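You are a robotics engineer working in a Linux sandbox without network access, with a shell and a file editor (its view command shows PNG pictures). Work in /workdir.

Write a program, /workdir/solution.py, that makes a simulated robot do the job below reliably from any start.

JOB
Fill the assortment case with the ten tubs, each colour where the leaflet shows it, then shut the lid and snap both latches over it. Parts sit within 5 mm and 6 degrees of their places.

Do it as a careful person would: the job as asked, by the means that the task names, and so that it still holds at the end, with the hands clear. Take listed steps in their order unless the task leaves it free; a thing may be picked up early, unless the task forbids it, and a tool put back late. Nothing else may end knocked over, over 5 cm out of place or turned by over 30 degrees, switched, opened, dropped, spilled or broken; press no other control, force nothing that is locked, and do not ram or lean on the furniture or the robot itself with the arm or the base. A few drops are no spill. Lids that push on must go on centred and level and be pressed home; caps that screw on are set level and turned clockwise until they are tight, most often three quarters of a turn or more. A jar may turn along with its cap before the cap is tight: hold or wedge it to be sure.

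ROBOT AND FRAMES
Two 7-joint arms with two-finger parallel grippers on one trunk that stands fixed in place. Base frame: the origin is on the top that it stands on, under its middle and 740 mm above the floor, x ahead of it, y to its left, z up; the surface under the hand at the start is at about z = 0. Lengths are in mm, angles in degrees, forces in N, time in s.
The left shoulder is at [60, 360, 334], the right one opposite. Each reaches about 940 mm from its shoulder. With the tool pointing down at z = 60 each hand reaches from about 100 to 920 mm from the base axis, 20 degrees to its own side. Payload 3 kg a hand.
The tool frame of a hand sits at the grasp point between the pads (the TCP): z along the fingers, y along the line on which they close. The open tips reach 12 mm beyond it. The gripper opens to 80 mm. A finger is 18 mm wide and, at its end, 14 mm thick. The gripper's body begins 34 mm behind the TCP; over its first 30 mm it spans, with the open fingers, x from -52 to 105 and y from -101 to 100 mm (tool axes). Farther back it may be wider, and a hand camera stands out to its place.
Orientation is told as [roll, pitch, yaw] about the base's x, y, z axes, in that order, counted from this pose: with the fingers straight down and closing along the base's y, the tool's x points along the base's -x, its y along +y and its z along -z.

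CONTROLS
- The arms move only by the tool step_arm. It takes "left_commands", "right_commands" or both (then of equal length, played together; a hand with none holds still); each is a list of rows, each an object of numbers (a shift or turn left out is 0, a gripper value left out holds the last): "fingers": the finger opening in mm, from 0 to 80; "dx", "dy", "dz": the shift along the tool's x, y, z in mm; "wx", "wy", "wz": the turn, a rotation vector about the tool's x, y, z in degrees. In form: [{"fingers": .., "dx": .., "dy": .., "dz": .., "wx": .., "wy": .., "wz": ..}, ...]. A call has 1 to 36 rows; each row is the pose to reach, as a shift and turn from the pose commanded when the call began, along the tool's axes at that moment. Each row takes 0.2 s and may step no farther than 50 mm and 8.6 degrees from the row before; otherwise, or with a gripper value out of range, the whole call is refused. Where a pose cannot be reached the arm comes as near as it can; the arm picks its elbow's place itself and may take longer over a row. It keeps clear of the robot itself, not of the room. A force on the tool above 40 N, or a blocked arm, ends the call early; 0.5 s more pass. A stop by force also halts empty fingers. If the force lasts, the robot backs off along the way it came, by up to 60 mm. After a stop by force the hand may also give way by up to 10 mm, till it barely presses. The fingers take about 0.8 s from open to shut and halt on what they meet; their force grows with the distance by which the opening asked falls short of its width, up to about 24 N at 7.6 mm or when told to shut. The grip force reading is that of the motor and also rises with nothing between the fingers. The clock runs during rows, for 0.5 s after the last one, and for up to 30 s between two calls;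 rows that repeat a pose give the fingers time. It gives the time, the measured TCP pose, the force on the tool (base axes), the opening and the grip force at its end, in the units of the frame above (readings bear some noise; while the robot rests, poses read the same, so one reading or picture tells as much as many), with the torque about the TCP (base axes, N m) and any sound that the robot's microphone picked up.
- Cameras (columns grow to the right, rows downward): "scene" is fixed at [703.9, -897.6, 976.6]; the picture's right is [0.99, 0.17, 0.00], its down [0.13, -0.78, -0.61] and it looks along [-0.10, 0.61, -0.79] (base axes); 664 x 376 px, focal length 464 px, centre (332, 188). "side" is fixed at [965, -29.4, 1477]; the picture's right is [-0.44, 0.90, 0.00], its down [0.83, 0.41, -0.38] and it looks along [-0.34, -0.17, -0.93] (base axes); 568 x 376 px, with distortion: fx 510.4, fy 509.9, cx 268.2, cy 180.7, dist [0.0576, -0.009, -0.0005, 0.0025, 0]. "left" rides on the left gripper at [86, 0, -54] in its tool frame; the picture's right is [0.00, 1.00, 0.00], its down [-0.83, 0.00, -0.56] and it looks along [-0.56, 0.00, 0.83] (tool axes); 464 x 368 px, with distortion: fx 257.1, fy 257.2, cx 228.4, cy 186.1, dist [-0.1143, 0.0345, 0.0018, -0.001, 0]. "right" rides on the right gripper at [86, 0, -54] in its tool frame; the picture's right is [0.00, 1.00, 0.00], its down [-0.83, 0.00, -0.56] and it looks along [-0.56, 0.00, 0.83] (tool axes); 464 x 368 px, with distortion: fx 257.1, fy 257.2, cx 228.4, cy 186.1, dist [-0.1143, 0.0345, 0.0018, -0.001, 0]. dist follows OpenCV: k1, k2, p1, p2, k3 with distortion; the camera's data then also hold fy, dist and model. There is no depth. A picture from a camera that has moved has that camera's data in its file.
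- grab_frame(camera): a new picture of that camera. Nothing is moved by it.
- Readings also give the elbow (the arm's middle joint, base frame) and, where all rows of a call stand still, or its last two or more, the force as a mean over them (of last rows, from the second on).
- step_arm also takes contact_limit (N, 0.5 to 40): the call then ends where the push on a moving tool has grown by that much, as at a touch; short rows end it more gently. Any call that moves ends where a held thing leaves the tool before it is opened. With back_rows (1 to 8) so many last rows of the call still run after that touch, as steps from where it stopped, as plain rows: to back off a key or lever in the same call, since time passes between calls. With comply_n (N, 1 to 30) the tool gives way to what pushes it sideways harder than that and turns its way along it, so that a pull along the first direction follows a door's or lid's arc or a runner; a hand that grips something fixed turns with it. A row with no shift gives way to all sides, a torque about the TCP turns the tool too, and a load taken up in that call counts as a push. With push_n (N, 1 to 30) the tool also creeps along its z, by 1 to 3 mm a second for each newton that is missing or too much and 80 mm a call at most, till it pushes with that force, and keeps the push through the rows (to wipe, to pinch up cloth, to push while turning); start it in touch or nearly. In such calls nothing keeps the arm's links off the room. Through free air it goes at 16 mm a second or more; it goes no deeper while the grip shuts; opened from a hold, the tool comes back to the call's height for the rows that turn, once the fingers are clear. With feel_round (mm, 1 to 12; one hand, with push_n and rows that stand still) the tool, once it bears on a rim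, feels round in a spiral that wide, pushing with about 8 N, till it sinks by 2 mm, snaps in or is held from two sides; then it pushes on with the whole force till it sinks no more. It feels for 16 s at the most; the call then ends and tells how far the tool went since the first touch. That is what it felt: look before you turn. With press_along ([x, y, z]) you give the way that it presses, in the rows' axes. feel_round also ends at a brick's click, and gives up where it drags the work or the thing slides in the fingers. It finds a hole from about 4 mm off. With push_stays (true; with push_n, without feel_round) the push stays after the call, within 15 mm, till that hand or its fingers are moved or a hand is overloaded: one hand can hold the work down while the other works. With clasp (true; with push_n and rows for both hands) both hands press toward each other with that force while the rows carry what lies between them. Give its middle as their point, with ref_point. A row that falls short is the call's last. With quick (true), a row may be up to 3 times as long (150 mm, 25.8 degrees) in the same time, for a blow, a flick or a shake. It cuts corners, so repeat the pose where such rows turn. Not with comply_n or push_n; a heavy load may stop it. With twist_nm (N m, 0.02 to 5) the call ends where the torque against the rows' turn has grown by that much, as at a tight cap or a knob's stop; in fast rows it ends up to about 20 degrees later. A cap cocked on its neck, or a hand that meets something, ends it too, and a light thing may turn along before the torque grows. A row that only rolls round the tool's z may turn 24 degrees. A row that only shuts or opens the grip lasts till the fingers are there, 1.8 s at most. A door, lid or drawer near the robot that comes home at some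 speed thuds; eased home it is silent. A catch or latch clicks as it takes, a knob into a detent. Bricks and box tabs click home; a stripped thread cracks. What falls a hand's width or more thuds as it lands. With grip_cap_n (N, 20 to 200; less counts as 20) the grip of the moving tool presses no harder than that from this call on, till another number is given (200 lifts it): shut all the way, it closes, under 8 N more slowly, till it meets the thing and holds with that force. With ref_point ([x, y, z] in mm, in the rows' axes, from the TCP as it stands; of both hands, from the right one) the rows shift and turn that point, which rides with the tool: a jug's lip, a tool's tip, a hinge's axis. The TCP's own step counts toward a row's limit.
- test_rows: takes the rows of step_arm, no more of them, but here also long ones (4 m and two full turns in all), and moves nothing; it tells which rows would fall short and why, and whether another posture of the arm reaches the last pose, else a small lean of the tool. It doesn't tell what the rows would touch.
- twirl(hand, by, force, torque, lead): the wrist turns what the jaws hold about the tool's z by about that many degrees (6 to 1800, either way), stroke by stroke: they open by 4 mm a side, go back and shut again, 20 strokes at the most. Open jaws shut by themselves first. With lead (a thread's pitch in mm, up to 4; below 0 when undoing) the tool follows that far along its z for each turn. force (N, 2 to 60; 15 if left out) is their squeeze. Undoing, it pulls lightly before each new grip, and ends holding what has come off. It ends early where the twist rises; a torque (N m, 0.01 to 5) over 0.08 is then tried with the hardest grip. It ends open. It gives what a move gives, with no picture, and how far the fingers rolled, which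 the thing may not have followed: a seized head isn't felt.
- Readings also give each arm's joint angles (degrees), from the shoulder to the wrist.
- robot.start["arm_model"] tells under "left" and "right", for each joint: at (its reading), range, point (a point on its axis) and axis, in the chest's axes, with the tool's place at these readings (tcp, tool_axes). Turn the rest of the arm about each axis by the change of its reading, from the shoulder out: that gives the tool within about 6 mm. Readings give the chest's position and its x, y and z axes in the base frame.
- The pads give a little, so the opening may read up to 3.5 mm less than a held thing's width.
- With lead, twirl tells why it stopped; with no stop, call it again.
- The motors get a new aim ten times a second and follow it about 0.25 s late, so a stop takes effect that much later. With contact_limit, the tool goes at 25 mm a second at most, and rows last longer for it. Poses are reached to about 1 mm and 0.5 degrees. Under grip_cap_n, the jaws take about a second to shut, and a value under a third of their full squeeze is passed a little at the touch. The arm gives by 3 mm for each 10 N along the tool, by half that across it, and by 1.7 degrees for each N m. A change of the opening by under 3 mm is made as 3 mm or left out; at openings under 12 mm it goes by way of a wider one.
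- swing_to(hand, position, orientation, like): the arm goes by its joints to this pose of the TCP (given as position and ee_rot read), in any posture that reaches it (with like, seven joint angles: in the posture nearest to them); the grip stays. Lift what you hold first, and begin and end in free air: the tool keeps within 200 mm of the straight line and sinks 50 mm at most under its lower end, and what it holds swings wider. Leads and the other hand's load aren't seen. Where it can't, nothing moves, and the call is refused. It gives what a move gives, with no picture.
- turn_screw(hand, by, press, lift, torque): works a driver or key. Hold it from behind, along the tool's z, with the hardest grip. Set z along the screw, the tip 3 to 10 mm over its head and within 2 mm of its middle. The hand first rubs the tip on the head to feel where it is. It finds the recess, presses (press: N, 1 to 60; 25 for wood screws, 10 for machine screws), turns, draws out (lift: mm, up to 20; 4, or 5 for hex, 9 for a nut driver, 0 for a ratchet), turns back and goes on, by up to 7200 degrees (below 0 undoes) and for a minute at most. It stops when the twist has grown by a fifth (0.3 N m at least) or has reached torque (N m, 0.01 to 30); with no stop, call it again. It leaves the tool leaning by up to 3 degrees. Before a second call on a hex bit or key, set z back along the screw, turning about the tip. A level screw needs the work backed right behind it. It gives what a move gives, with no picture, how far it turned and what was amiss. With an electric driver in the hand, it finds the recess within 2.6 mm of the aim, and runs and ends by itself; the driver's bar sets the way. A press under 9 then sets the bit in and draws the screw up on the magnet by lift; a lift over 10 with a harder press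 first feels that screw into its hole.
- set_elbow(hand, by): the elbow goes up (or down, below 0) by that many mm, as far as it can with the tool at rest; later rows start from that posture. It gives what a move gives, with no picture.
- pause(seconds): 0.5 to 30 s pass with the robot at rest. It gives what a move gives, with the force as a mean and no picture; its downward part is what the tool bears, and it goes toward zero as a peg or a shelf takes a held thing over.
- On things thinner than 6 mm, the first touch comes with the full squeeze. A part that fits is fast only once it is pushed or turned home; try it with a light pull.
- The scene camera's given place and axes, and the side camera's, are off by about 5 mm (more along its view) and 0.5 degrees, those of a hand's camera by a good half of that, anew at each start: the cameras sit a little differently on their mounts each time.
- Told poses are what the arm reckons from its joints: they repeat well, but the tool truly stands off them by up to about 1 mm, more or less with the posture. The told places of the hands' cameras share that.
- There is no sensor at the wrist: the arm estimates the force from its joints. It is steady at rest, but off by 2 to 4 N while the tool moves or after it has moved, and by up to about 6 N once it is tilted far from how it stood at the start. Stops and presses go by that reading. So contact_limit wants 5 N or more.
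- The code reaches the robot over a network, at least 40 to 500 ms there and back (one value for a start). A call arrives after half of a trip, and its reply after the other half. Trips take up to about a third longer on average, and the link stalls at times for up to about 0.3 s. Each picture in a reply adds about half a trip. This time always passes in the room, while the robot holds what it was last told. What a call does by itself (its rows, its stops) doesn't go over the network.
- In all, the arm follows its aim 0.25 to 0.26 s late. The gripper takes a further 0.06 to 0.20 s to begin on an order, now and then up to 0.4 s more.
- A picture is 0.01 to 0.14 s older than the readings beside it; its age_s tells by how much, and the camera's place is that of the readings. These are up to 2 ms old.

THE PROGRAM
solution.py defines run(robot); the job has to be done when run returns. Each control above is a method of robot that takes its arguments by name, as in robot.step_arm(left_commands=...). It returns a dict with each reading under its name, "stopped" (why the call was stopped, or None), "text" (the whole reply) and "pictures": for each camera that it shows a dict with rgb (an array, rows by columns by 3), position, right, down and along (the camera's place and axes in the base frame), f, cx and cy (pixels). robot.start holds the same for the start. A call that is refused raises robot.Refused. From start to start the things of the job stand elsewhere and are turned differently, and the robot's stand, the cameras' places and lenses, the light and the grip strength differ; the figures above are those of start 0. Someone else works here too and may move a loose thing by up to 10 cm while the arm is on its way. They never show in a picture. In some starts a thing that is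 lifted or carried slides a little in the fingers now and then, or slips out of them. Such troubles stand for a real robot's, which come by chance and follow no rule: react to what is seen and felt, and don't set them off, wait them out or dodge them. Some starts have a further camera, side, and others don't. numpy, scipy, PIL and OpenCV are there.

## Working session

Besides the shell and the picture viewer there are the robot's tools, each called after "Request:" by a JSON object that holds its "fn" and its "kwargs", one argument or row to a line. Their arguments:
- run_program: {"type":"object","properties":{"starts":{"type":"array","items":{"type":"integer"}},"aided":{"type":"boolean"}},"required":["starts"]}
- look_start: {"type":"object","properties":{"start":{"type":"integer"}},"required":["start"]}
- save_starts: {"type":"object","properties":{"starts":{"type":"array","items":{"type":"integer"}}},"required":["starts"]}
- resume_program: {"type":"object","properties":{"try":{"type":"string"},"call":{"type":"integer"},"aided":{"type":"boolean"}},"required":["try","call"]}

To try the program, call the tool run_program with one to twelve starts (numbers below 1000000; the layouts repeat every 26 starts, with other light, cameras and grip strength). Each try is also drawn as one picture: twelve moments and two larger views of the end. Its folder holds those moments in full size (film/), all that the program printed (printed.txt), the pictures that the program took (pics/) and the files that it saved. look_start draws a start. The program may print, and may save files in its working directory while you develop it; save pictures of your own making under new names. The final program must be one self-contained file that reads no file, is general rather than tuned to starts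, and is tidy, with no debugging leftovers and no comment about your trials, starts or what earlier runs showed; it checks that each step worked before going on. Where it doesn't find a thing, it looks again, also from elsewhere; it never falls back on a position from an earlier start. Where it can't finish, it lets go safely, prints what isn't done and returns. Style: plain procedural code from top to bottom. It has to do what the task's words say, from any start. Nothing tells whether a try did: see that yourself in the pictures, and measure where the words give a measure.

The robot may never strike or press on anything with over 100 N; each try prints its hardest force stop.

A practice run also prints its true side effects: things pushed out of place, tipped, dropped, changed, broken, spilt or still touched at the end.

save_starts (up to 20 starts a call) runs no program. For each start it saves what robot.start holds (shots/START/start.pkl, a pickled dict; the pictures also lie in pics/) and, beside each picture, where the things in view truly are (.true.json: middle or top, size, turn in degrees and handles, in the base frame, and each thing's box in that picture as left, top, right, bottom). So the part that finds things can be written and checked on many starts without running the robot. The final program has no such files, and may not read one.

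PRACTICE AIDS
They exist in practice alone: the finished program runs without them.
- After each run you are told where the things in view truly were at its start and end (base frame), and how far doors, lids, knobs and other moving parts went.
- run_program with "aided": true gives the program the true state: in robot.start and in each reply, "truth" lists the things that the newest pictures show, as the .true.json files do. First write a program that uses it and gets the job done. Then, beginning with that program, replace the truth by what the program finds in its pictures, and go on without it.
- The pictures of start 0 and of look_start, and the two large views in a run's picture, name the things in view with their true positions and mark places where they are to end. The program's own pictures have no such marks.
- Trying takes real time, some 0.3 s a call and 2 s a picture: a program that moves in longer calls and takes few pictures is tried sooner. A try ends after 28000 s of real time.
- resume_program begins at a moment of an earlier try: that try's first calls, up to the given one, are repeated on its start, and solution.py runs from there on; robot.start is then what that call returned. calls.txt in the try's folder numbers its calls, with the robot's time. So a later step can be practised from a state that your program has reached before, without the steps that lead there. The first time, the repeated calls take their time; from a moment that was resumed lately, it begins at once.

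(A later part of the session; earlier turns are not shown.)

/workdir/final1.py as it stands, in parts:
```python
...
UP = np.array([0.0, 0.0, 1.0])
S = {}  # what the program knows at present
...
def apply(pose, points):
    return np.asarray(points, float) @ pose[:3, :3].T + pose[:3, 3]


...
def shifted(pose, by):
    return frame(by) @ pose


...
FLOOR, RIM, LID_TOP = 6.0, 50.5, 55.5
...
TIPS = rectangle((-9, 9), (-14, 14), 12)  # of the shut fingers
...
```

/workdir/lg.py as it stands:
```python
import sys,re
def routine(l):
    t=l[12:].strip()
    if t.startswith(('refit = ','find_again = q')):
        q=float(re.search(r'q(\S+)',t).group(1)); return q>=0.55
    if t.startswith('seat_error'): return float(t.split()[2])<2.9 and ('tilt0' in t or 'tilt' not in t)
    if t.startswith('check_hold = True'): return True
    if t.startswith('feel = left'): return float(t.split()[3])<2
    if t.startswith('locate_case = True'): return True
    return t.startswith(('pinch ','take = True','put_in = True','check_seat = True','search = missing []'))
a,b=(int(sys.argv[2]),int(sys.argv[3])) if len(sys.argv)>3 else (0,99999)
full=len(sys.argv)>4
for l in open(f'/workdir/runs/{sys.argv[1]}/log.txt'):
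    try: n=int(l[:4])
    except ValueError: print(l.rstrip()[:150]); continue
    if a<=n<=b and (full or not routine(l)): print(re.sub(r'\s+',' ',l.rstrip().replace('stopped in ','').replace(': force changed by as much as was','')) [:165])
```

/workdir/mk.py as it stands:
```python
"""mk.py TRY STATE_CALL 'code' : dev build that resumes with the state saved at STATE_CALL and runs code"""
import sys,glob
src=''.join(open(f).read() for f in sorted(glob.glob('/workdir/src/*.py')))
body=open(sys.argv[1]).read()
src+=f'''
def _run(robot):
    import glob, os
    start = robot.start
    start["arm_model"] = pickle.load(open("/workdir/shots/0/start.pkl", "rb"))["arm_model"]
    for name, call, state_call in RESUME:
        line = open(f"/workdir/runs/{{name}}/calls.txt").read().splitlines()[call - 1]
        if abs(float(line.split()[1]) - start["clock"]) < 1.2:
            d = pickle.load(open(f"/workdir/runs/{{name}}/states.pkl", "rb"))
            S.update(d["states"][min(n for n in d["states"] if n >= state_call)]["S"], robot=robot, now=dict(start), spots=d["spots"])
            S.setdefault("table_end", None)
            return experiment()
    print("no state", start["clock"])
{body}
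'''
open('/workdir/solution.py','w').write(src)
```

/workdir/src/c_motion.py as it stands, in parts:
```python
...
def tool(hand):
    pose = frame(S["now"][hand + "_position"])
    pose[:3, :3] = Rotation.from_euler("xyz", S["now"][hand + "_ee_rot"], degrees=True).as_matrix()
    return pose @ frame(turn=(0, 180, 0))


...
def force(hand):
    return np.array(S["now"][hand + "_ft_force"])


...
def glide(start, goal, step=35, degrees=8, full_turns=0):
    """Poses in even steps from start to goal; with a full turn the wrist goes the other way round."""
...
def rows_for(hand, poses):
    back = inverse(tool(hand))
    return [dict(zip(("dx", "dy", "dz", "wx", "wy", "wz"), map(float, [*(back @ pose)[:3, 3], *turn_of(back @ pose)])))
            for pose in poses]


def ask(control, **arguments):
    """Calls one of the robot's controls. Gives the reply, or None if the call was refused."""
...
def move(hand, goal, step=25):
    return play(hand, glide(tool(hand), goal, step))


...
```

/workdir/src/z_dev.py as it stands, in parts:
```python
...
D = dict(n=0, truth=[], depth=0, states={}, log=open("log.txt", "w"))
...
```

Request:
{"fn": "run_program", "kwargs": {
  "starts": [210,211,212,213,215,216,217,219,223,225,227,230],
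  "aided": true
}}

```text
start 210: the program ran to its end; ended at 755 s after 426 calls; force stops 0; side effects: none; picture: runs/050_start210/film.png
truly, at the start (base frame, mm): assortment case middle [469.0, -214.0, 26.0], turned -175.0 degrees; red tub middle [463.0, -439.0, 34.0], turned 17.0 degrees; yellow tub middle [583.0, -488.0, 34.0], turned -130.0 degrees; yellow tub middle [568.0, 122.0, 34.0], turned 90.0 degrees; green tub middle [575.0, -405.0, 34.0], turned -157.0 degrees; white tub middle [481.0, 116.0, 34.0], turned -61.0 degrees; orange tub middle [453.0, -635.0, 28.0], turned -169.0 degrees; blue tub middle [470.0, -538.0, 34.0], turned -34.0 degrees; green tub middle [568.0, -22.0, 34.0], turned 90.0 degrees; blue tub middle [478.0, 15.0, 34.0], turned 27.0 degrees; red tub middle [568.0, 50.0, 34.0], turned 90.0 degrees; case lid middle [476.0, -298.0, 113.0], turned to 108.0 degrees (shut 0.0, open 108.0); left case latch middle [537.0, -133.0, 35.0], turned to 65.0 degrees (shut 0.0, open 65.0); right tub board middle [520.0, 50.0, 6.0], turned 90.0 degrees; right case latch middle [388.0, -146.0, 35.0], turned to 65.0 degrees (shut 0.0, open 65.0); left tub board middle [520.0, -500.0, 6.0], turned 90.0 degrees
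truly, at the end (base frame, mm): assortment case middle [470.0, -217.0, 26.0], turned -175.0 degrees; red tub middle [369.0, -255.0, 28.0], turned -175.0 degrees; yellow tub middle [487.0, -190.0, 28.0], turned -175.0 degrees; yellow tub middle [529.0, -187.0, 28.0], turned 7.0 degrees; green tub middle [451.0, -249.0, 28.0], turned 5.0 degrees; white tub middle [387.0, -199.0, 28.0], turned -175.0 degrees; orange tub middle [553.0, -241.0, 28.0], turned -175.0 degrees; blue tub middle [410.0, -252.0, 28.0], turned 5.0 degrees; green tub middle [447.0, -193.0, 28.0], turned 4.0 degrees; blue tub middle [492.0, -245.0, 28.0], turned 5.0 degrees; red tub middle [570.0, -183.0, 28.0], turned 6.0 degrees; blue cloth middle [514.0, 482.0, 20.0], its own corners [[509.0, 362.0, 1.0], [471.0, 474.0, 3.0], [592.0, 540.0, 1.0], [570.0, 415.0, 1.0]], 29% lying open; left tub board middle [520.0, -500.0, 6.0], turned 90.0 degrees
truly, parts that move: case lid turns from 0 (shut) to 108 (open) degrees: 108 at the start, -0 to 108 on the way, -0 at the end; left case latch turns from 0 (shut) to 65 (open) degrees: 65 at the start, -0 to 65 on the way, -0 at the end; right case latch turns from 0 (shut) to 65 (open) degrees: 65 at the start, -0 to 65 on the way, -0 at the end
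Done: ten tubs seated, the lid shut and both latches snapped.

start 211: the program ran to its end; ended at 787 s after 442 calls; force stops 1, the hardest at 40 N; side effects: none; picture: runs/050_start211/film.png
truly, at the start (base frame, mm): assortment case middle [520.0, -212.0, 26.0], turned -36.0 degrees; red tub middle [624.0, -420.0, 30.0], turned -83.0 degrees; yellow tub middle [472.0, -641.0, 22.0], turned -116.0 degrees; yellow tub middle [567.0, 150.0, 34.0], turned -75.0 degrees; green tub middle [539.0, -386.0, 34.0], turned -16.0 degrees; white tub middle [465.0, 152.0, 34.0], turned -91.0 degrees; orange tub middle [473.0, -478.0, 34.0], turned -111.0 degrees; blue tub middle [560.0, -661.0, 22.0], turned -175.0 degrees; green tub middle [568.0, -22.0, 34.0], turned 90.0 degrees; blue tub middle [472.0, -22.0, 34.0], turned 90.0 degrees; red tub middle [568.0, 50.0, 34.0], turned 90.0 degrees; case lid middle [570.0, -143.0, 113.0], turned to 108.0 degrees (shut 0.0, open 108.0); right tub board middle [520.0, 50.0, 6.0], turned 90.0 degrees; right case latch middle [537.0, -316.0, 35.0], turned to 65.0 degrees (shut 0.0, open 65.0); left tub board middle [516.0, -489.0, 6.0], turned 88.0 degrees; left case latch middle [416.0, -229.0, 35.0], turned to 65.0 degrees (shut 0.0, open 65.0)
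truly, at the end (base frame, mm): assortment case middle [521.0, -211.0, 26.0], turned -36.0 degrees; red tub middle [622.0, -248.0, 28.0], turned -36.0 degrees; yellow tub middle [489.0, -220.0, 28.0], turned -36.0 degrees; yellow tub middle [458.0, -195.0, 28.0], turned -36.0 degrees; green tub middle [523.0, -244.0, 28.0], turned -37.0 degrees; white tub middle [572.0, -280.0, 28.0], turned -37.0 degrees; orange tub middle [473.0, -137.0, 28.0], turned -36.0 degrees; blue tub middle [588.0, -223.0, 28.0], turned 144.0 degrees; green tub middle [555.0, -200.0, 28.0], turned -36.0 degrees; blue tub middle [523.0, -173.0, 28.0], turned 143.0 degrees; red tub middle [424.0, -172.0, 28.0], turned 144.0 degrees; blue cloth middle [514.0, 482.0, 20.0], its own corners [[509.0, 362.0, 1.0], [471.0, 474.0, 3.0], [592.0, 540.0, 1.0], [570.0, 415.0, 1.0]], 29% lying open; left tub board middle [516.0, -489.0, 6.0], turned 88.0 degrees
truly, parts that move: case lid turns from 0 (shut) to 108 (open) degrees: 108 at the start, -0 to 108 on the way, -0 at the end; right case latch turns from 0 (shut) to 65 (open) degrees: 65 at the start, 0 to 65 on the way, 0 at the end; left case latch turns from 0 (shut) to 65 (open) degrees: 65 at the start, -0 to 65 on the way, -0 at the end
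Done: ten tubs seated, the lid shut and both latches snapped.

start 212: the program ran to its end; ended at 823 s after 458 calls; force stops 1, the hardest at 40 N; side effects: none; picture: runs/050_start212/film.png
truly, at the start (base frame, mm): assortment case middle [487.0, -168.0, 26.0], turned 98.0 degrees; red tub middle [651.0, -455.0, 19.0], turned -10.0 degrees; yellow tub middle [561.0, -613.0, 22.0], turned 25.0 degrees; yellow tub middle [542.0, 184.0, 34.0], turned 100.0 degrees; green tub middle [569.0, -362.0, 34.0], turned 50.0 degrees; white tub middle [469.0, 167.0, 34.0], turned -79.0 degrees; orange tub middle [461.0, -589.0, 27.0], turned -170.0 degrees; blue tub middle [453.0, -488.0, 34.0], turned -98.0 degrees; green tub middle [566.0, 42.0, 34.0], turned 100.0 degrees; blue tub middle [484.0, 56.0, 34.0], turned -71.0 degrees; red tub middle [554.0, 113.0, 34.0], turned 100.0 degrees; right case latch middle [552.0, -84.0, 35.0], turned to 65.0 degrees (shut 0.0, open 65.0); case lid middle [404.0, -179.0, 113.0], turned to 108.0 degrees (shut 0.0, open 108.0); left case latch middle [572.0, -233.0, 35.0], turned to 65.0 degrees (shut 0.0, open 65.0); left tub board middle [520.0, -450.0, 6.0], turned 90.0 degrees; right tub board middle [507.0, 105.0, 6.0], turned 100.0 degrees
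truly, at the end (base frame, mm): assortment case middle [486.0, -168.0, 26.0], turned 98.0 degrees; red tub middle [525.0, -267.0, 28.0], turned 98.0 degrees; yellow tub middle [518.0, -226.0, 28.0], turned 98.0 degrees; yellow tub middle [514.0, -185.0, 28.0], turned 98.0 degrees; green tub middle [453.0, -153.0, 28.0], turned 98.0 degrees; white tub middle [500.0, -83.0, 28.0], turned -82.0 degrees; orange tub middle [466.0, -254.0, 28.0], turned -82.0 degrees; blue tub middle [458.0, -193.0, 28.0], turned -82.0 degrees; green tub middle [507.0, -146.0, 28.0], turned 98.0 degrees; blue tub middle [447.0, -111.0, 28.0], turned -82.0 degrees; red tub middle [442.0, -71.0, 28.0], turned 98.0 degrees; blue cloth middle [514.0, 532.0, 20.0], its own corners [[509.0, 412.0, 1.0], [471.0, 524.0, 3.0], [592.0, 590.0, 1.0], [570.0, 465.0, 1.0]], 29% lying open; left tub board middle [520.0, -450.0, 6.0], turned 90.0 degrees
truly, parts that move: right case latch turns from 0 (shut) to 65 (open) degrees: 65 at the start, -0 to 65 on the way, -0 at the end; case lid turns from 0 (shut) to 108 (open) degrees: 108 at the start, -0 to 108 on the way, -0 at the end; left case latch turns from 0 (shut) to 65 (open) degrees: 65 at the start, -0 to 65 on the way, -0 at the end
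Done: ten tubs seated, the lid shut and both latches snapped.

start 213: the program ran to its end; ended at 675 s after 442 calls; force stops 1, the hardest at 40 N; side effects: none; picture: runs/050_start213/film.png
truly, at the start (base frame, mm): assortment case middle [495.0, -153.0, 26.0], turned -174.0 degrees; red tub middle [484.0, -342.0, 34.0], turned 131.0 degrees; yellow tub middle [588.0, -437.0, 34.0], turned 88.0 degrees; yellow tub middle [501.0, 200.0, 34.0], turned 106.0 degrees; green tub middle [582.0, -304.0, 22.0], turned -120.0 degrees; white tub middle [468.0, 110.0, 34.0], turned 86.0 degrees; orange tub middle [490.0, -478.0, 34.0], turned 88.0 degrees; blue tub middle [551.0, -607.0, 22.0], turned -94.0 degrees; green tub middle [568.0, 28.0, 34.0], turned 90.0 degrees; blue tub middle [472.0, 28.0, 34.0], turned 90.0 degrees; red tub middle [568.0, 100.0, 34.0], turned 90.0 degrees; left case latch middle [561.0, -70.0, 35.0], turned to 65.0 degrees (shut 0.0, open 65.0); right tub board middle [520.0, 100.0, 6.0], turned 90.0 degrees; right case latch middle [412.0, -86.0, 35.0], turned to 65.0 degrees (shut 0.0, open 65.0); case lid middle [504.0, -237.0, 113.0], turned to 108.0 degrees (shut 0.0, open 108.0); left tub board middle [540.0, -435.0, 6.0], turned 88.0 degrees
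truly, at the end (base frame, mm): assortment case middle [495.0, -154.0, 26.0], turned -174.0 degrees; red tub middle [395.0, -194.0, 28.0], turned 7.0 degrees; yellow tub middle [554.0, -122.0, 28.0], turned 8.0 degrees; yellow tub middle [513.0, -125.0, 28.0], turned -174.0 degrees; green tub middle [478.0, -186.0, 28.0], turned 6.0 degrees; white tub middle [412.0, -137.0, 28.0], turned 7.0 degrees; orange tub middle [579.0, -176.0, 28.0], turned 6.0 degrees; blue tub middle [519.0, -182.0, 28.0], turned -173.0 degrees; green tub middle [473.0, -130.0, 28.0], turned 6.0 degrees; blue tub middle [437.0, -191.0, 28.0], turned -174.0 degrees; red tub middle [594.0, -117.0, 28.0], turned 7.0 degrees; blue cloth middle [514.0, 532.0, 20.0], its own corners [[509.0, 412.0, 1.0], [471.0, 524.0, 3.0], [592.0, 590.0, 1.0], [570.0, 465.0, 1.0]], 29% lying open; left tub board middle [540.0, -437.0, 6.0], turned 87.0 degrees
truly, parts that move: left case latch turns from 0 (shut) to 65 (open) degrees: 65 at the start, -0 to 65 on the way, -0 at the end; right case latch turns from 0 (shut) to 65 (open) degrees: 65 at the start, -0 to 65 on the way, -0 at the end; case lid turns from 0 (shut) to 108 (open) degrees: 108 at the start, -0 to 108 on the way, -0 at the end
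Done: ten tubs seated, the lid shut and both latches snapped.

start 215: the program ran to its end; ended at 1313 s after 659 calls; force stops 0; side effects: none; picture: runs/050_start215/film.png
truly, at the start (base frame, mm): assortment case middle [491.0, -181.0, 26.0], turned 176.0 degrees; red tub middle [478.0, -308.0, 28.0], turned 172.0 degrees; yellow tub middle [468.0, -565.0, 29.0], turned 159.0 degrees; yellow tub middle [568.0, 172.0, 34.0], turned 90.0 degrees; green tub middle [601.0, -325.0, 30.0], turned -170.0 degrees; white tub middle [462.0, 180.0, 34.0], turned 24.0 degrees; orange tub middle [579.0, -616.0, 22.0], turned 105.0 degrees; blue tub middle [534.0, -444.0, 34.0], turned 111.0 degrees; green tub middle [650.0, 20.0, 19.0], turned 11.0 degrees; blue tub middle [498.0, 27.0, 34.0], turned 23.0 degrees; red tub middle [568.0, 100.0, 34.0], turned 90.0 degrees; left case latch middle [571.0, -111.0, 35.0], turned to 65.0 degrees (shut 0.0, open 65.0); right case latch middle [422.0, -100.0, 35.0], turned to 65.0 degrees (shut 0.0, open 65.0); right tub board middle [520.0, 100.0, 6.0], turned 90.0 degrees; case lid middle [485.0, -265.0, 113.0], turned to 108.0 degrees (shut 0.0, open 108.0); left tub board middle [517.0, -441.0, 6.0], turned 87.0 degrees
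truly, at the end (base frame, mm): assortment case middle [491.0, -182.0, 26.0], turned 175.0 degrees; red tub middle [386.0, -205.0, 28.0], turned -5.0 degrees; yellow tub middle [514.0, -158.0, 28.0], turned 176.0 degrees; yellow tub middle [554.0, -161.0, 28.0], turned 175.0 degrees; green tub middle [467.0, -211.0, 28.0], turned -5.0 degrees; white tub middle [411.0, -150.0, 28.0], turned -6.0 degrees; orange tub middle [571.0, -219.0, 28.0], turned 175.0 degrees; blue tub middle [508.0, -213.0, 28.0], turned 176.0 degrees; green tub middle [474.0, -155.0, 28.0], turned -4.0 degrees; blue tub middle [426.0, -208.0, 28.0], turned -5.0 degrees; red tub middle [595.0, -166.0, 28.0], turned 175.0 degrees; blue cloth middle [514.0, 532.0, 20.0], its own corners [[509.0, 412.0, 1.0], [471.0, 524.0, 3.0], [592.0, 590.0, 1.0], [570.0, 465.0, 1.0]], 29% lying open; left tub board middle [517.0, -441.0, 6.0], turned 87.0 degrees
truly, parts that move: left case latch turns from 0 (shut) to 65 (open) degrees: 65 at the start, -0 to 65 on the way, -0 at the end; right case latch turns from 0 (shut) to 65 (open) degrees: 65 at the start, -0 to 65 on the way, -0 at the end; case lid turns from 0 (shut) to 108 (open) degrees: 108 at the start, -0 to 108 on the way, -0 at the end
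Done: ten tubs seated, the lid shut and both latches snapped.

start 216: the program ran to its end; ended at 878 s after 519 calls; force stops 0; side effects: none; picture: runs/050_start216/film.png
truly, at the start (base frame, mm): assortment case middle [519.0, -202.0, 26.0], turned 157.0 degrees; red tub middle [471.0, -410.0, 34.0], turned 135.0 degrees; yellow tub middle [523.0, -649.0, 22.0], turned -55.0 degrees; yellow tub middle [563.0, 133.0, 34.0], turned 53.0 degrees; green tub middle [596.0, -340.0, 19.0], turned -67.0 degrees; white tub middle [456.0, 130.0, 34.0], turned 45.0 degrees; orange tub middle [451.0, -532.0, 34.0], turned 126.0 degrees; blue tub middle [585.0, -492.0, 34.0], turned -6.0 degrees; green tub middle [555.0, -22.0, 34.0], turned 81.0 degrees; blue tub middle [488.0, 20.0, 34.0], turned 85.0 degrees; red tub middle [566.0, 49.0, 34.0], turned 81.0 degrees; right case latch middle [479.0, -103.0, 35.0], turned to 65.0 degrees (shut 0.0, open 65.0); right tub board middle [519.0, 57.0, 6.0], turned 81.0 degrees; left tub board middle [520.0, -500.0, 6.0], turned 90.0 degrees; left case latch middle [618.0, -161.0, 35.0], turned to 65.0 degrees (shut 0.0, open 65.0); case lid middle [487.0, -279.0, 113.0], turned to 108.0 degrees (shut 0.0, open 108.0)
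truly, at the end (base frame, mm): assortment case middle [519.0, -202.0, 26.0], turned 157.0 degrees; red tub middle [412.0, -191.0, 28.0], turned -23.0 degrees; yellow tub middle [586.0, -204.0, 28.0], turned -24.0 degrees; yellow tub middle [549.0, -187.0, 28.0], turned -23.0 degrees; green tub middle [487.0, -222.0, 28.0], turned 157.0 degrees; white tub middle [454.0, -147.0, 28.0], turned -23.0 degrees; orange tub middle [583.0, -263.0, 28.0], turned 156.0 degrees; blue tub middle [526.0, -239.0, 28.0], turned 157.0 degrees; green tub middle [510.0, -172.0, 28.0], turned 157.0 degrees; blue tub middle [450.0, -207.0, 28.0], turned 157.0 degrees; red tub middle [622.0, -220.0, 28.0], turned 156.0 degrees; blue cloth middle [514.0, 482.0, 20.0], its own corners [[509.0, 362.0, 1.0], [471.0, 474.0, 3.0], [592.0, 540.0, 1.0], [570.0, 415.0, 1.0]], 29% lying open; left tub board middle [520.0, -500.0, 6.0], turned 90.0 degrees
truly, parts that move: right case latch turns from 0 (shut) to 65 (open) degrees: 65 at the start, -0 to 65 on the way, -0 at the end; left case latch turns from 0 (shut) to 65 (open) degrees: 65 at the start, -0 to 65 on the way, -0 at the end; case lid turns from 0 (shut) to 108 (open) degrees: 108 at the start, -0 to 108 on the way, -0 at the end
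Done: ten tubs seated, the lid shut and both latches snapped.

start 217: the program ran to its end; ended at 904 s after 519 calls; force stops 0; side effects: none; picture: runs/050_start217/film.png
truly, at the start (base frame, mm): assortment case middle [450.0, -218.0, 26.0], turned -68.0 degrees; red tub middle [430.0, -409.0, 34.0], turned -52.0 degrees; yellow tub middle [537.0, -555.0, 34.0], turned 125.0 degrees; yellow tub middle [484.0, 134.0, 34.0], turned 1.0 degrees; green tub middle [541.0, -421.0, 34.0], turned 86.0 degrees; white tub middle [418.0, 95.0, 34.0], turned 91.0 degrees; orange tub middle [422.0, -545.0, 34.0], turned 90.0 degrees; blue tub middle [440.0, -651.0, 22.0], turned 6.0 degrees; green tub middle [528.0, -24.0, 34.0], turned -59.0 degrees; blue tub middle [419.0, -22.0, 34.0], turned 91.0 degrees; red tub middle [513.0, 63.0, 34.0], turned 89.0 degrees; case lid middle [528.0, -186.0, 113.0], turned to 108.0 degrees (shut 0.0, open 108.0); right case latch middle [408.0, -315.0, 35.0], turned to 65.0 degrees (shut 0.0, open 65.0); left tub board middle [470.0, -500.0, 6.0], turned 90.0 degrees; right tub board middle [467.0, 51.0, 6.0], turned 91.0 degrees; left case latch middle [352.0, -176.0, 35.0], turned to 65.0 degrees (shut 0.0, open 65.0)
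truly, at the end (base frame, mm): assortment case middle [450.0, -218.0, 26.0], turned -68.0 degrees; red tub middle [518.0, -301.0, 28.0], turned -70.0 degrees; yellow tub middle [419.0, -208.0, 28.0], turned 113.0 degrees; yellow tub middle [403.0, -169.0, 28.0], turned -67.0 degrees; green tub middle [434.0, -245.0, 28.0], turned 113.0 degrees; white tub middle [457.0, -304.0, 28.0], turned 112.0 degrees; orange tub middle [448.0, -131.0, 28.0], turned 113.0 degrees; blue tub middle [501.0, -264.0, 28.0], turned -70.0 degrees; green tub middle [486.0, -226.0, 28.0], turned 112.0 degrees; blue tub middle [471.0, -188.0, 28.0], turned 113.0 degrees; red tub middle [387.0, -132.0, 28.0], turned 113.0 degrees; blue cloth middle [464.0, 482.0, 20.0], its own corners [[459.0, 362.0, 1.0], [421.0, 474.0, 3.0], [542.0, 540.0, 1.0], [520.0, 415.0, 1.0]], 29% lying open; left tub board middle [470.0, -500.0, 6.0], turned 90.0 degrees
truly, parts that move: case lid turns from 0 (shut) to 108 (open) degrees: 108 at the start, -0 to 108 on the way, -0 at the end; right case latch turns from 0 (shut) to 65 (open) degrees: 65 at the start, 0 to 65 on the way, 0 at the end; left case latch turns from 0 (shut) to 65 (open) degrees: 65 at the start, 0 to 65 on the way, -0 at the end
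Done: ten tubs seated, the lid shut and both latches snapped.

start 219: the program ran to its end; ended at 748 s after 500 calls; force stops 1, the hardest at 40 N; side effects: none; picture: runs/050_start219/film.png
truly, at the start (base frame, mm): assortment case middle [480.0, -182.0, 26.0], turned 84.0 degrees; red tub middle [501.0, -370.0, 34.0], turned 157.0 degrees; yellow tub middle [564.0, -468.0, 34.0], turned 88.0 degrees; yellow tub middle [568.0, 172.0, 34.0], turned 90.0 degrees; green tub middle [648.0, -398.0, 19.0], turned 169.0 degrees; white tub middle [431.0, 124.0, 34.0], turned -142.0 degrees; orange tub middle [467.0, -510.0, 34.0], turned 88.0 degrees; blue tub middle [559.0, -563.0, 34.0], turned 73.0 degrees; green tub middle [431.0, 252.0, 19.0], turned 106.0 degrees; blue tub middle [520.0, 2.0, 34.0], turned 20.0 degrees; red tub middle [555.0, 108.0, 34.0], turned -167.0 degrees; case lid middle [397.0, -173.0, 113.0], turned to 108.0 degrees (shut 0.0, open 108.0); right case latch middle [562.0, -114.0, 35.0], turned to 65.0 degrees (shut 0.0, open 65.0); left case latch middle [548.0, -263.0, 35.0], turned to 65.0 degrees (shut 0.0, open 65.0); left tub board middle [516.0, -467.0, 6.0], turned 88.0 degrees; right tub board middle [520.0, 100.0, 6.0], turned 90.0 degrees
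truly, at the end (base frame, mm): assortment case middle [479.0, -181.0, 26.0], turned 85.0 degrees; red tub middle [496.0, -287.0, 28.0], turned 85.0 degrees; yellow tub middle [498.0, -246.0, 28.0], turned 85.0 degrees; yellow tub middle [502.0, -205.0, 28.0], turned 85.0 degrees; green tub middle [506.0, -163.0, 28.0], turned 86.0 degrees; white tub middle [510.0, -103.0, 28.0], turned -94.0 degrees; orange tub middle [441.0, -260.0, 28.0], turned 85.0 degrees; blue tub middle [447.0, -200.0, 28.0], turned 85.0 degrees; green tub middle [451.0, -160.0, 28.0], turned 86.0 degrees; blue tub middle [454.0, -117.0, 28.0], turned 85.0 degrees; red tub middle [456.0, -77.0, 28.0], turned -95.0 degrees; blue cloth middle [514.0, 532.0, 20.0], its own corners [[509.0, 412.0, 1.0], [471.0, 524.0, 3.0], [592.0, 590.0, 1.0], [570.0, 465.0, 1.0]], 29% lying open; left tub board middle [516.0, -467.0, 6.0], turned 88.0 degrees
truly, parts that move: case lid turns from 0 (shut) to 108 (open) degrees: 108 at the start, -0 to 108 on the way, -0 at the end; right case latch turns from 0 (shut) to 65 (open) degrees: 65 at the start, 0 to 65 on the way, 0 at the end; left case latch turns from 0 (shut) to 65 (open) degrees: 65 at the start, -0 to 65 on the way, -0 at the end
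Done: ten tubs seated, the lid shut and both latches snapped.

start 223: the program ran to its end; ended at 809 s after 486 calls; force stops 1, the hardest at 40 N; side effects: none; picture: runs/050_start223/film.png
truly, at the start (base frame, mm): assortment case middle [506.0, -167.0, 26.0], turned 15.0 degrees; red tub middle [469.0, -383.0, 34.0], turned 93.0 degrees; yellow tub middle [548.0, -421.0, 34.0], turned 133.0 degrees; yellow tub middle [543.0, 197.0, 34.0], turned 67.0 degrees; green tub middle [614.0, -305.0, 19.0], turned 70.0 degrees; white tub middle [443.0, 135.0, 34.0], turned 86.0 degrees; orange tub middle [458.0, -540.0, 34.0], turned -17.0 degrees; blue tub middle [588.0, -521.0, 34.0], turned -74.0 degrees; green tub middle [580.0, 30.0, 34.0], turned 101.0 degrees; blue tub middle [492.0, 41.0, 34.0], turned 7.0 degrees; red tub middle [567.0, 101.0, 34.0], turned 101.0 degrees; left case latch middle [453.0, -259.0, 35.0], turned to 65.0 degrees (shut 0.0, open 65.0); case lid middle [484.0, -86.0, 113.0], turned to 108.0 degrees (shut 0.0, open 108.0); left tub board middle [520.0, -453.0, 6.0], turned 93.0 degrees; right case latch middle [598.0, -220.0, 35.0], turned to 65.0 degrees (shut 0.0, open 65.0); right tub board middle [519.0, 92.0, 6.0], turned 101.0 degrees
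truly, at the end (base frame, mm): assortment case middle [505.0, -165.0, 26.0], turned 14.0 degrees; red tub middle [413.0, -214.0, 28.0], turned 13.0 degrees; yellow tub middle [454.0, -205.0, 28.0], turned -166.0 degrees; yellow tub middle [493.0, -195.0, 28.0], turned 15.0 degrees; green tub middle [532.0, -185.0, 28.0], turned 14.0 degrees; white tub middle [591.0, -170.0, 28.0], turned 14.0 degrees; orange tub middle [419.0, -156.0, 28.0], turned -165.0 degrees; blue tub middle [479.0, -142.0, 28.0], turned 14.0 degrees; green tub middle [519.0, -131.0, 28.0], turned 14.0 degrees; blue tub middle [559.0, -121.0, 28.0], turned -166.0 degrees; red tub middle [598.0, -110.0, 28.0], turned 14.0 degrees; blue cloth middle [514.0, 532.0, 20.0], its own corners [[509.0, 412.0, 1.0], [471.0, 524.0, 3.0], [592.0, 590.0, 1.0], [570.0, 465.0, 1.0]], 29% lying open; left tub board middle [520.0, -453.0, 6.0], turned 93.0 degrees
truly, parts that move: left case latch turns from 0 (shut) to 65 (open) degrees: 65 at the start, -0 to 65 on the way, -0 at the end; case lid turns from 0 (shut) to 108 (open) degrees: 108 at the start, -0 to 108 on the way, -0 at the end; right case latch turns from 0 (shut) to 65 (open) degrees: 65 at the start, -0 to 65 on the way, -0 at the end
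Done: ten tubs seated, the lid shut and both latches snapped.

start 225: the program ran to its end; ended at 718 s after 455 calls; force stops 3, the hardest at 40 N; side effects: none; picture: runs/050_start225/film.png
truly, at the start (base frame, mm): assortment case middle [498.0, -145.0, 26.0], turned 1.0 degrees; red tub middle [476.0, -338.0, 34.0], turned 85.0 degrees; yellow tub middle [556.0, -510.0, 34.0], turned -119.0 degrees; yellow tub middle [500.0, 191.0, 34.0], turned 30.0 degrees; green tub middle [615.0, -290.0, 28.0], turned 163.0 degrees; white tub middle [431.0, 107.0, 34.0], turned 5.0 degrees; orange tub middle [450.0, -480.0, 34.0], turned 146.0 degrees; blue tub middle [565.0, -618.0, 22.0], turned -63.0 degrees; green tub middle [563.0, 43.0, 34.0], turned 94.0 degrees; blue tub middle [468.0, 37.0, 34.0], turned 94.0 degrees; red tub middle [559.0, 115.0, 34.0], turned 94.0 degrees; case lid middle [497.0, -60.0, 113.0], turned to 108.0 degrees (shut 0.0, open 108.0); right tub board middle [511.0, 112.0, 6.0], turned 94.0 degrees; left tub board middle [518.0, -413.0, 6.0], turned 85.0 degrees; right case latch middle [574.0, -219.0, 35.0], turned to 65.0 degrees (shut 0.0, open 65.0); assortment leaflet middle [218.0, 98.0, 133.0], turned 87.0 degrees
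truly, at the end (base frame, mm): assortment case middle [498.0, -144.0, 26.0], turned 0.0 degrees; red tub middle [397.0, -169.0, 28.0], turned 180.0 degrees; yellow tub middle [478.0, -170.0, 28.0], turned 180.0 degrees; yellow tub middle [437.0, -169.0, 28.0], turned -1.0 degrees; green tub middle [518.0, -170.0, 28.0], turned 180.0 degrees; white tub middle [580.0, -171.0, 28.0], turned 0.0 degrees; orange tub middle [416.0, -114.0, 28.0], turned -180.0 degrees; blue tub middle [560.0, -115.0, 28.0], turned 0.0 degrees; green tub middle [520.0, -114.0, 28.0], turned -180.0 degrees; blue tub middle [476.0, -113.0, 28.0], turned 180.0 degrees; red tub middle [602.0, -116.0, 28.0], turned 180.0 degrees; blue cloth middle [514.0, 532.0, 20.0], its own corners [[509.0, 412.0, 1.0], [471.0, 524.0, 3.0], [592.0, 590.0, 1.0], [570.0, 465.0, 1.0]], 29% lying open
truly, parts that move: case lid turns from 0 (shut) to 108 (open) degrees: 108 at the start, -0 to 108 on the way, -0 at the end; right case latch turns from 0 (shut) to 65 (open) degrees: 65 at the start, -0 to 65 on the way, -0 at the end; left case latch turns from 0 (shut) to 65 (open) degrees: 65 at the start, -0 to 65 on the way, -0 at the end
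Done: ten tubs seated, the lid shut and both latches snapped.

start 227: the program ran to its end; ended at 1013 s after 508 calls; force stops 2, the hardest at 40 N; side effects: none; picture: runs/050_start227/film.png
truly, at the start (base frame, mm): assortment case middle [483.0, -228.0, 26.0], turned -47.0 degrees; red tub middle [493.0, -451.0, 34.0], turned 128.0 degrees; yellow tub middle [577.0, -522.0, 34.0], turned -106.0 degrees; yellow tub middle [561.0, 158.0, 34.0], turned 120.0 degrees; green tub middle [568.0, -428.0, 34.0], turned 90.0 degrees; white tub middle [473.0, 98.0, 34.0], turned 92.0 degrees; orange tub middle [465.0, -621.0, 31.0], turned -52.0 degrees; blue tub middle [558.0, -596.0, 34.0], turned 36.0 degrees; green tub middle [572.0, -17.0, 34.0], turned 92.0 degrees; blue tub middle [493.0, -31.0, 34.0], turned 119.0 degrees; red tub middle [545.0, 62.0, 34.0], turned -92.0 degrees; case lid middle [544.0, -170.0, 113.0], turned to 108.0 degrees (shut 0.0, open 108.0); right case latch middle [480.0, -334.0, 35.0], turned to 65.0 degrees (shut 0.0, open 65.0); left tub board middle [520.0, -500.0, 6.0], turned 90.0 degrees; right tub board middle [522.0, 54.0, 6.0], turned 92.0 degrees; left case latch middle [377.0, -225.0, 35.0], turned to 65.0 degrees (shut 0.0, open 65.0)
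truly, at the end (base frame, mm): assortment case middle [484.0, -227.0, 26.0], turned -47.0 degrees; red tub middle [578.0, -282.0, 28.0], turned 133.0 degrees; yellow tub middle [452.0, -230.0, 28.0], turned -47.0 degrees; yellow tub middle [425.0, -200.0, 28.0], turned 133.0 degrees; green tub middle [480.0, -260.0, 28.0], turned 133.0 degrees; white tub middle [521.0, -305.0, 28.0], turned 133.0 degrees; orange tub middle [451.0, -145.0, 28.0], turned -47.0 degrees; blue tub middle [549.0, -253.0, 28.0], turned -48.0 degrees; green tub middle [520.0, -222.0, 28.0], turned 133.0 degrees; blue tub middle [494.0, -191.0, 28.0], turned -47.0 degrees; red tub middle [397.0, -170.0, 28.0], turned -47.0 degrees; blue cloth middle [514.0, 482.0, 20.0], its own corners [[509.0, 362.0, 1.0], [471.0, 474.0, 3.0], [592.0, 540.0, 1.0], [570.0, 415.0, 1.0]], 29% lying open; left tub board middle [520.0, -500.0, 6.0], turned 90.0 degrees
truly, parts that move: case lid turns from 0 (shut) to 108 (open) degrees: 108 at the start, -0 to 108 on the way, -0 at the end; right case latch turns from 0 (shut) to 65 (open) degrees: 65 at the start, -0 to 65 on the way, -0 at the end; left case latch turns from 0 (shut) to 65 (open) degrees: 65 at the start, -0 to 65 on the way, -0 at the end
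Done: ten tubs seated, the lid shut and both latches snapped.

start 230: the program ran to its end; ended at 795 s after 504 calls; force stops 0; side effects: none; picture: runs/050_start230/film.png
truly, at the start (base frame, mm): assortment case middle [526.0, -166.0, 26.0], turned 90.0 degrees; red tub middle [472.0, -378.0, 34.0], turned 90.0 degrees; yellow tub middle [579.0, -598.0, 22.0], turned -84.0 degrees; yellow tub middle [568.0, 172.0, 34.0], turned 90.0 degrees; green tub middle [653.0, -458.0, 19.0], turned -14.0 degrees; white tub middle [455.0, 117.0, 34.0], turned 117.0 degrees; orange tub middle [472.0, -509.0, 34.0], turned -156.0 degrees; blue tub middle [568.0, -522.0, 34.0], turned 90.0 degrees; green tub middle [608.0, 15.0, 34.0], turned -157.0 degrees; blue tub middle [490.0, 256.0, 19.0], turned -111.0 degrees; red tub middle [568.0, 100.0, 34.0], turned 90.0 degrees; case lid middle [441.0, -166.0, 113.0], turned to 108.0 degrees (shut 0.0, open 108.0); right case latch middle [601.0, -92.0, 35.0], turned to 65.0 degrees (shut 0.0, open 65.0); left case latch middle [601.0, -242.0, 35.0], turned to 65.0 degrees (shut 0.0, open 65.0); right tub board middle [520.0, 100.0, 6.0], turned 90.0 degrees
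truly, at the end (base frame, mm): assortment case middle [522.0, -167.0, 26.0], turned 90.0 degrees; red tub middle [545.0, -268.0, 28.0], turned 90.0 degrees; yellow tub middle [546.0, -227.0, 28.0], turned -91.0 degrees; yellow tub middle [547.0, -186.0, 28.0], turned 90.0 degrees; green tub middle [547.0, -145.0, 28.0], turned 90.0 degrees; white tub middle [547.0, -85.0, 28.0], turned 90.0 degrees; orange tub middle [490.0, -247.0, 28.0], turned 89.0 degrees; blue tub middle [492.0, -186.0, 28.0], turned 90.0 degrees; green tub middle [490.0, -145.0, 28.0], turned 91.0 degrees; blue tub middle [492.0, -104.0, 28.0], turned -90.0 degrees; red tub middle [492.0, -64.0, 28.0], turned 89.0 degrees; blue cloth middle [514.0, 532.0, 20.0], its own corners [[509.0, 412.0, 1.0], [471.0, 524.0, 3.0], [592.0, 590.0, 1.0], [570.0, 465.0, 1.0]], 29% lying open; left tub board middle [520.0, -450.0, 6.0], turned 90.0 degrees
truly, parts that move: case lid turns from 0 (shut) to 108 (open) degrees: 108 at the start, -0 to 108 on the way, -0 at the end; right case latch turns from 0 (shut) to 65 (open) degrees: 65 at the start, -0 to 65 on the way, -0 at the end; left case latch turns from 0 (shut) to 65 (open) degrees: 65 at the start, -0 to 65 on the way, -0 at the end
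Done: ten tubs seated, the lid shut and both latches snapped.
```

```bash
cd /workdir; for s in 210 211 212 213 215 216 217 219 223 225 227 230; do echo "== $s"; grep -B2 -A2 -E "passed its limit|FAILED|SHORT|REFUSED|thud|CRASH" runs/050_start$s/log.txt | cut -c1-150 | grep -E "limit|FAILED|SHORT|REFUSED|thud|CRASH|pinch|wipe" | head -14; done
```

```text
== 210
== 211
  59   108s   travel = FAILED right [ 478.6 -461.3  154.9] at [ 478.4 -461.3  360. ] [-125.9   37.9  126.4  133.7  -39.6   79.6  -50.5]
 117   199s     STOP stopped in row 12 (right hand): force passed its limit at 4
 309   517s   travel = FAILED right [391.5 -21.9 120.5] at [ 586.5 -225.6  143.8] [-56.3  36.7  65.9 131.9 -48.7  32.1  -9.8]
 325   551s    REFUSED swing_to it found no way there; nothing moved
 393   675s  travel = FAILED left [ 582.5 -126.9  227.5] at [ 548.  -174.8  249.6] [ 68.   39.5 -34.   80.9  44.2  69.7  76.9]
 401   700s  heard thud left w47.7 g0.0 F[0.7, 1.0, 1.7]
== 212
 374   660s     STOP stopped in row 13 (right hand): force passed its limit at 4
 422   748s  heard thud right w49.0 g0.1 F[-0.1, -0.1, 0.0]
== 213
 235   356s   travel = FAILED right [ 433.  -381.   126.1] at [ 432.9 -381.2  360. ] [-135.    78.   120.4  162.6  -51.1   48.2 -195.1]
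 348   517s     STOP stopped in row 13 (right hand): force passed its limit at 4
== 215
== 216
 308   514s   travel = FAILED right [ 590.7 -442.8  143.9] at [ 590.5 -442.9  360. ] [ 19.   -1.2 -18.4 117.5 -32.   70.8 -70.7]
 311   518s   travel = FAILED right [ 590.7 -442.8  143.9] at [ 590.6 -443.1  359.9] [ 18.2  -1.2 -17.7 117.6 -31.9  70.5 -70.6]
== 217
  58   101s   travel = FAILED right [ 420.1 -499.3  149.8] at [ 419.9 -499.6  360.1] [-133.6   52.   133.4  144.9  -55.1   86.   -66.4]
  66   113s   travel = FAILED right [610.  180.  109.2] at [ 419.7 -498.8  149.8] [-120.5   33.7   99.6  155.8  -74.9   54.3  -50.6]
 462   774s  travel = FAILED left [ 546.7 -177.9  227.5] at [ 491.4 -200.1  249.9] [44.4 37.5  4.5 76.1 16.7 74.2 64.4]
 468   787s  travel = FAILED right [ 546.6 -178.2  227.5] at [ 491.9 -199.8  250.6] [-77.  -27.4  92.  124.8  24.2  76.9 -21.9]
== 219
 114   160s     STOP stopped in row 13 (right hand): force passed its limit at 4
 464   681s  heard thud right w48.1 g0.0 F[-1.4, 1.2, 0.1]
== 223
  82   133s    STOP stopped in row 1 (right hand): force passed its limit at 40
 451   741s  heard thud right w47.6 g0.0 F[1.9, -0.9, 2.5]
== 225
  84   123s     STOP stopped in row 13 (right hand): force passed its limit at 4
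 168   251s     STOP stopped in row 12 (right hand): force passed its limit at 4
 193   285s     STOP stopped in row 12 (right hand): force passed its limit at 4
== 227
  60   118s   travel = FAILED right [ 465.6 -647.9  151.2] at [ 465.9 -647.9  359.7] [  61.1   21.3 -107.5  118.1   28.7   80.    -3.8]
 198   387s     STOP stopped in row 13 (left hand): force passed its limit at 40
 342   670s     STOP stopped in row 13 (right hand): force passed its limit at 4
== 230
 467   724s  heard thud right w47.7 g0.1 F[-0.5, -0.6, -1.5]
```

```bash
cd /workdir; for a in "211 114 118" "212 371 376" "213 345 350" "219 111 116" "223 76 88" "225 81 86" "225 165 170" "227 195 200" "227 339 344"; do set -- $a; echo "== $1"; python3 lg.py 050_start$1 $2 $3 full | cut -c1-150; done; grep -h "level_with_rim" runs/050_*/log.txt | awk '{print $5,$7}' | sort | uniq -c
```

```text
== 211
 117 199s STOP row 12 (right hand): force passed its limit at 4
 117 202s feel = left 7.8 F[ 0.2 -0.3 0.7]
 117 202s level_with_rim = True right 50.3
 117 202s level_with_rim = True right 50.3
 118 204s press_home = True
 118 204s check_seat = True
 118 204s move_tub red [568.6 49.5 33.2] tilt1 err[ 0.6 -0.5 -0.8] tilt0 right cost9 w40 at[ 0. 0. 17.] -> [-102.5 -28. ]
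== 212
 371 657s locate_case = True q0.79 case [ 485.4 -168.6] 97.5 err[-0.4 -1. ] -0.5
 371 657s seat_error = 2.6 blue q0.80 top[-0. -1.7 1.9] true[-0.2 1.4 -0. ] z28 tilt0
 374 660s STOP row 13 (right hand): force passed its limit at 4
 374 664s feel = left 6.3 F[-1.6 -0.7 -0.6]
 374 664s level_with_rim = True right 50.2
 374 664s level_with_rim = True right 50.2
 375 666s press_home = True
 375 666s check_seat = True
 375 666s move_tub green [ 569.4 -361.8 33.6] tilt0 err[ 0.4 0.2 -0.4] tilt0 right cost9 w40 at[ 0. 0. 17.] -> [20.5 28. ]
== 213
 348 517s STOP row 13 (right hand): force passed its limit at 4
 348 520s feel = left 7.7 F[-1.8 -1.4 0.5]
 348 520s level_with_rim = True right 50.2
 348 520s level_with_rim = True right 50.2
 349 522s press_home = True
== 219
 111 158s locate_case = True q0.92 case [ 477.9 -182.1] 84.3 err[-0.3 -0.6] 0.3
 111 158s seat_error = 2.0 white q0.96 top[-0.6 1.6 -1.1] true[-0.9 1.7 -0. ] z28 tilt0
 114 160s STOP row 13 (right hand): force passed its limit at 4
 114 163s feel = left 7.8 F[-1.2 1.2 0.2]
 114 163s level_with_rim = True right 50.3
 114 163s level_with_rim = True right 50.3
 115 165s press_home = True
 115 165s check_seat = True
 115 165s move_tub red [ 501.8 -370.3 33.6] tilt1 err[ 0.8 -0.3 -0.4] tilt0 right cost9 w40 at[ 0. 0. 17.] -> [-102.5 -28. ]
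== 223
 77 123s locate_case = True q0.90 case [ 505.2 -164.8] 14.9 err[-0.2 -0.4] -0.1
 77 123s seat_error = 1.3 orange q0.86 top[ 0.2 1.3 -0.2] true[ 0.7 1.7 -0. ] z28 tilt0
 81 130s STOP row 13 (right hand): force changed by as much as
 81 133s feel = left 7.9 F[-1.3 -1.7 1.6]
 81 133s level_with_rim = True right 50.2
 81 133s level_with_rim = True right 50.2
 82 133s STOP row 1 (right hand): force passed its limit at 40
 82 134s press_home = True
 82 134s check_seat = True
 82 134s move_tub white [443.2 134. 32.8] tilt2 err[ 0.2 -1. -1.2] tilt0 right cost8 w55 at[ 0. 0. 17.] -> [ 82. -28.]
 87 143s find_again = q0.98 moved[1.4 2.1] white [442.8 135.2 33.4] tilt0 err[-0.2 0.2 -0.6] tilt0
== 225
 84 123s STOP row 13 (right hand): force passed its limit at 4
 84 126s feel = left 8.7 F[-0.8 0.3 0.1]
 84 126s level_with_rim = True right 51.2
 84 126s level_with_rim = True right 51.2
 85 128s press_home = True
 85 128s check_seat = True
 85 128s move_tub white [430.2 107.6 34.2] tilt0 err[-0.8 0.6 0.2] tilt0 right cost14 w55 at[ 0. 0. 17.] -> [ 82. -28.]
== 225
 165 249s locate_case = True q0.81 case [ 498.6 -142.3] 0.1 err[0.6 1. ] 0.1
 165 249s seat_error = 1.0 yellow q0.91 top[ 0. 0.5 -0.1] true[-0.1 -0.6 -0. ] z28 tilt0
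 168 251s STOP row 12 (right hand): force passed its limit at 4
 168 254s feel = left 8.6 F[-0.2 0.6 -0.3]
 168 254s level_with_rim = True right 51.1
 168 254s level_with_rim = True right 51.1
 169 256s press_home = True
 169 256s check_seat = True
 169 256s move_tub yellow [ 557. -508.8 33.6] tilt0 err[ 1. 1.2 -0.4] tilt0 right cost7 w40 at[ 0. 0. 17.] -> [-20.5 -28. ]
== 227
 195 380s locate_case = True q0.72 case [ 485.5 -227.3] -46.8 err[ 1.2 -0.4] 0.2
 195 380s seat_error = 2.1 yellow q0.88 top[ 1. -0.2 -1.9] true[ 0.2 1.2 -0. ] z28 tilt0
 198 387s STOP row 13 (left hand): force passed its limit at 40
 198 390s feel = left 8.5 F[ 0.6 0.4 -2. ]
 198 390s level_with_rim = True left 51.0
 198 390s level_with_rim = True left 51.0
 199 393s press_home = True
 199 393s check_seat = True
 199 393s move_tub yellow [ 482.8 -536.2 33. ] tilt0 err[ 0.8 -1.2 -1. ] tilt0 right cost10 w40 at[ 0. 0. 17.] -> [-20.5 -28. ]
== 227
 342 670s STOP row 13 (right hand): force passed its limit at 4
 342 673s feel = left 7.9 F[-1. -2. 0.3]
 342 673s level_with_rim = True right 50.4
 342 673s level_with_rim = True right 50.4
 343 675s press_home = True
 343 675s check_seat = True
 343 675s move_tub blue [ 558.4 -597.4 33.3] tilt1 err[ 0.4 -1.4 -0.7] tilt0 right cost11 w40 at[ 0. -10. 17.] -> [61.5 28. ]
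      2 False 51.8
      2 True 49.4
      4 True 49.6
      2 True 49.7
      2 True 49.8
      7 True 49.9
     18 True 50.0
     25 True 50.1
     38 True 50.2
     48 True 50.3
     28 True 50.4
     24 True 50.5
      8 True 50.6
      8 True 50.7
     10 True 50.8
      4 True 50.9
      6 True 51.0
      4 True 51.1
      2 True 51.2
```

```bash
cd /workdir; sed -n '84p;168p' runs/050_start225/calls.txt | cut -c1-400; sed -n '81,82p' runs/050_start223/calls.txt | cut -c1-400; ls runs/050_start223; grep -h "passed its" runs/0[34]*/log.txt | cut -c1-100 | head -30
```

```text
84 126.2 s step_arm
168 254.0 s step_arm
81 133.3 s step_arm
82 134.4 s step_arm
calls.txt
film
film.png
log.txt
pics
printed.txt
solution.py
states.pkl
 384   639s   STOP stopped in row 2 (right hand): force passed its limit at 66
 422   648s   STOP stopped in row 2 (right hand): force passed its limit at 46
 432   667s   STOP stopped in row 4 (right hand): force passed its limit at 49
 443   688s   STOP stopped in row 2 (right hand): force passed its limit at 76
  82   149s     STOP stopped in row 7 (right hand): force passed its limit at 40
 402   582s   STOP stopped in row 2 (right hand): force passed its limit at 47
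 413   603s   STOP stopped in row 2 (right hand): force passed its limit at 50
   9   648s   STOP stopped in row 2 (right hand): force passed its limit at 46
  33   693s   STOP stopped in row 2 (right hand): force passed its limit at 63
 208   362s    STOP stopped in row 13 (right hand): force passed its limit at 4
 110   170s    STOP stopped in row 9 (right hand): force passed its limit at 40
  39   692s   STOP stopped in row 2 (right hand): force passed its limit at 49
  42   167s   STOP stopped in row 2 (right hand): force passed its limit at 40
  52   178s   STOP stopped in row 11 (right hand): force passed its limit at 7
  12   120s   STOP stopped in row 9 (right hand): force passed its limit at 40
 147   248s   STOP stopped in row 9 (right hand): force passed its limit at 40
 190   320s    STOP stopped in row 5 (right hand): force passed its limit at 40
 581  1092s   STOP stopped in row 4 (right hand): force passed its limit at 40
 157   279s   STOP stopped in row 9 (right hand): force passed its limit at 40
  80   123s     STOP stopped in row 7 (right hand): force passed its limit at 40
 120   193s   STOP stopped in row 3 (right hand): force passed its limit at 40
 120   204s     STOP stopped in row 14 (right hand): force passed its limit at 4
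  87  1269s    STOP stopped in row 3 (right hand): force passed its limit at 78
```

```bash
cd /workdir; sed -n '78,86p' runs/050_start225/calls.txt; cat > ex6.py <<'EOF'
RESUME=[("050_start225",83,80)]
def experiment():
    hand=S["hand"]; top=shifted(tool(hand),-UP*(apply(tool(hand),TIPS)[:,2].min()-RIM))
    rng=np.random.default_rng(0)
    for step in (2,1.2,0.7):
        out=[]
        for k in range(12):
            at=shifted(top,np.r_[rng.uniform(-2,2,2),0])
            move(hand,shifted(at,UP*rng.uniform(6,9)),10)
            poses=glide(tool(hand),shifted(at,-5*UP),step,2); rows=rows_for(hand,poses)
            r=ask("step_arm",**{hand+"_commands":rows},contact_limit=7)
            out.append(("X" if "passed" in str(r["stopped"]) else "")+f"{apply(tool(hand),TIPS)[:,2].min():.1f}/{force(hand)[2]:.0f}")
            if "passed" in str(r["stopped"]) and not D.get("told"): D["told"]=1; print(r["text"][:500])
        print(step,*out)
EOF
python3 mk.py ex6.py
```

```text
78 112.4 s test_rows
79 115.6 s step_arm
80 115.7 s grab_frame
81 116.0 s test_rows
82 121.5 s step_arm
83 123.2 s step_arm
84 126.2 s step_arm
85 128.1 s step_arm
86 129.3 s test_rows
```

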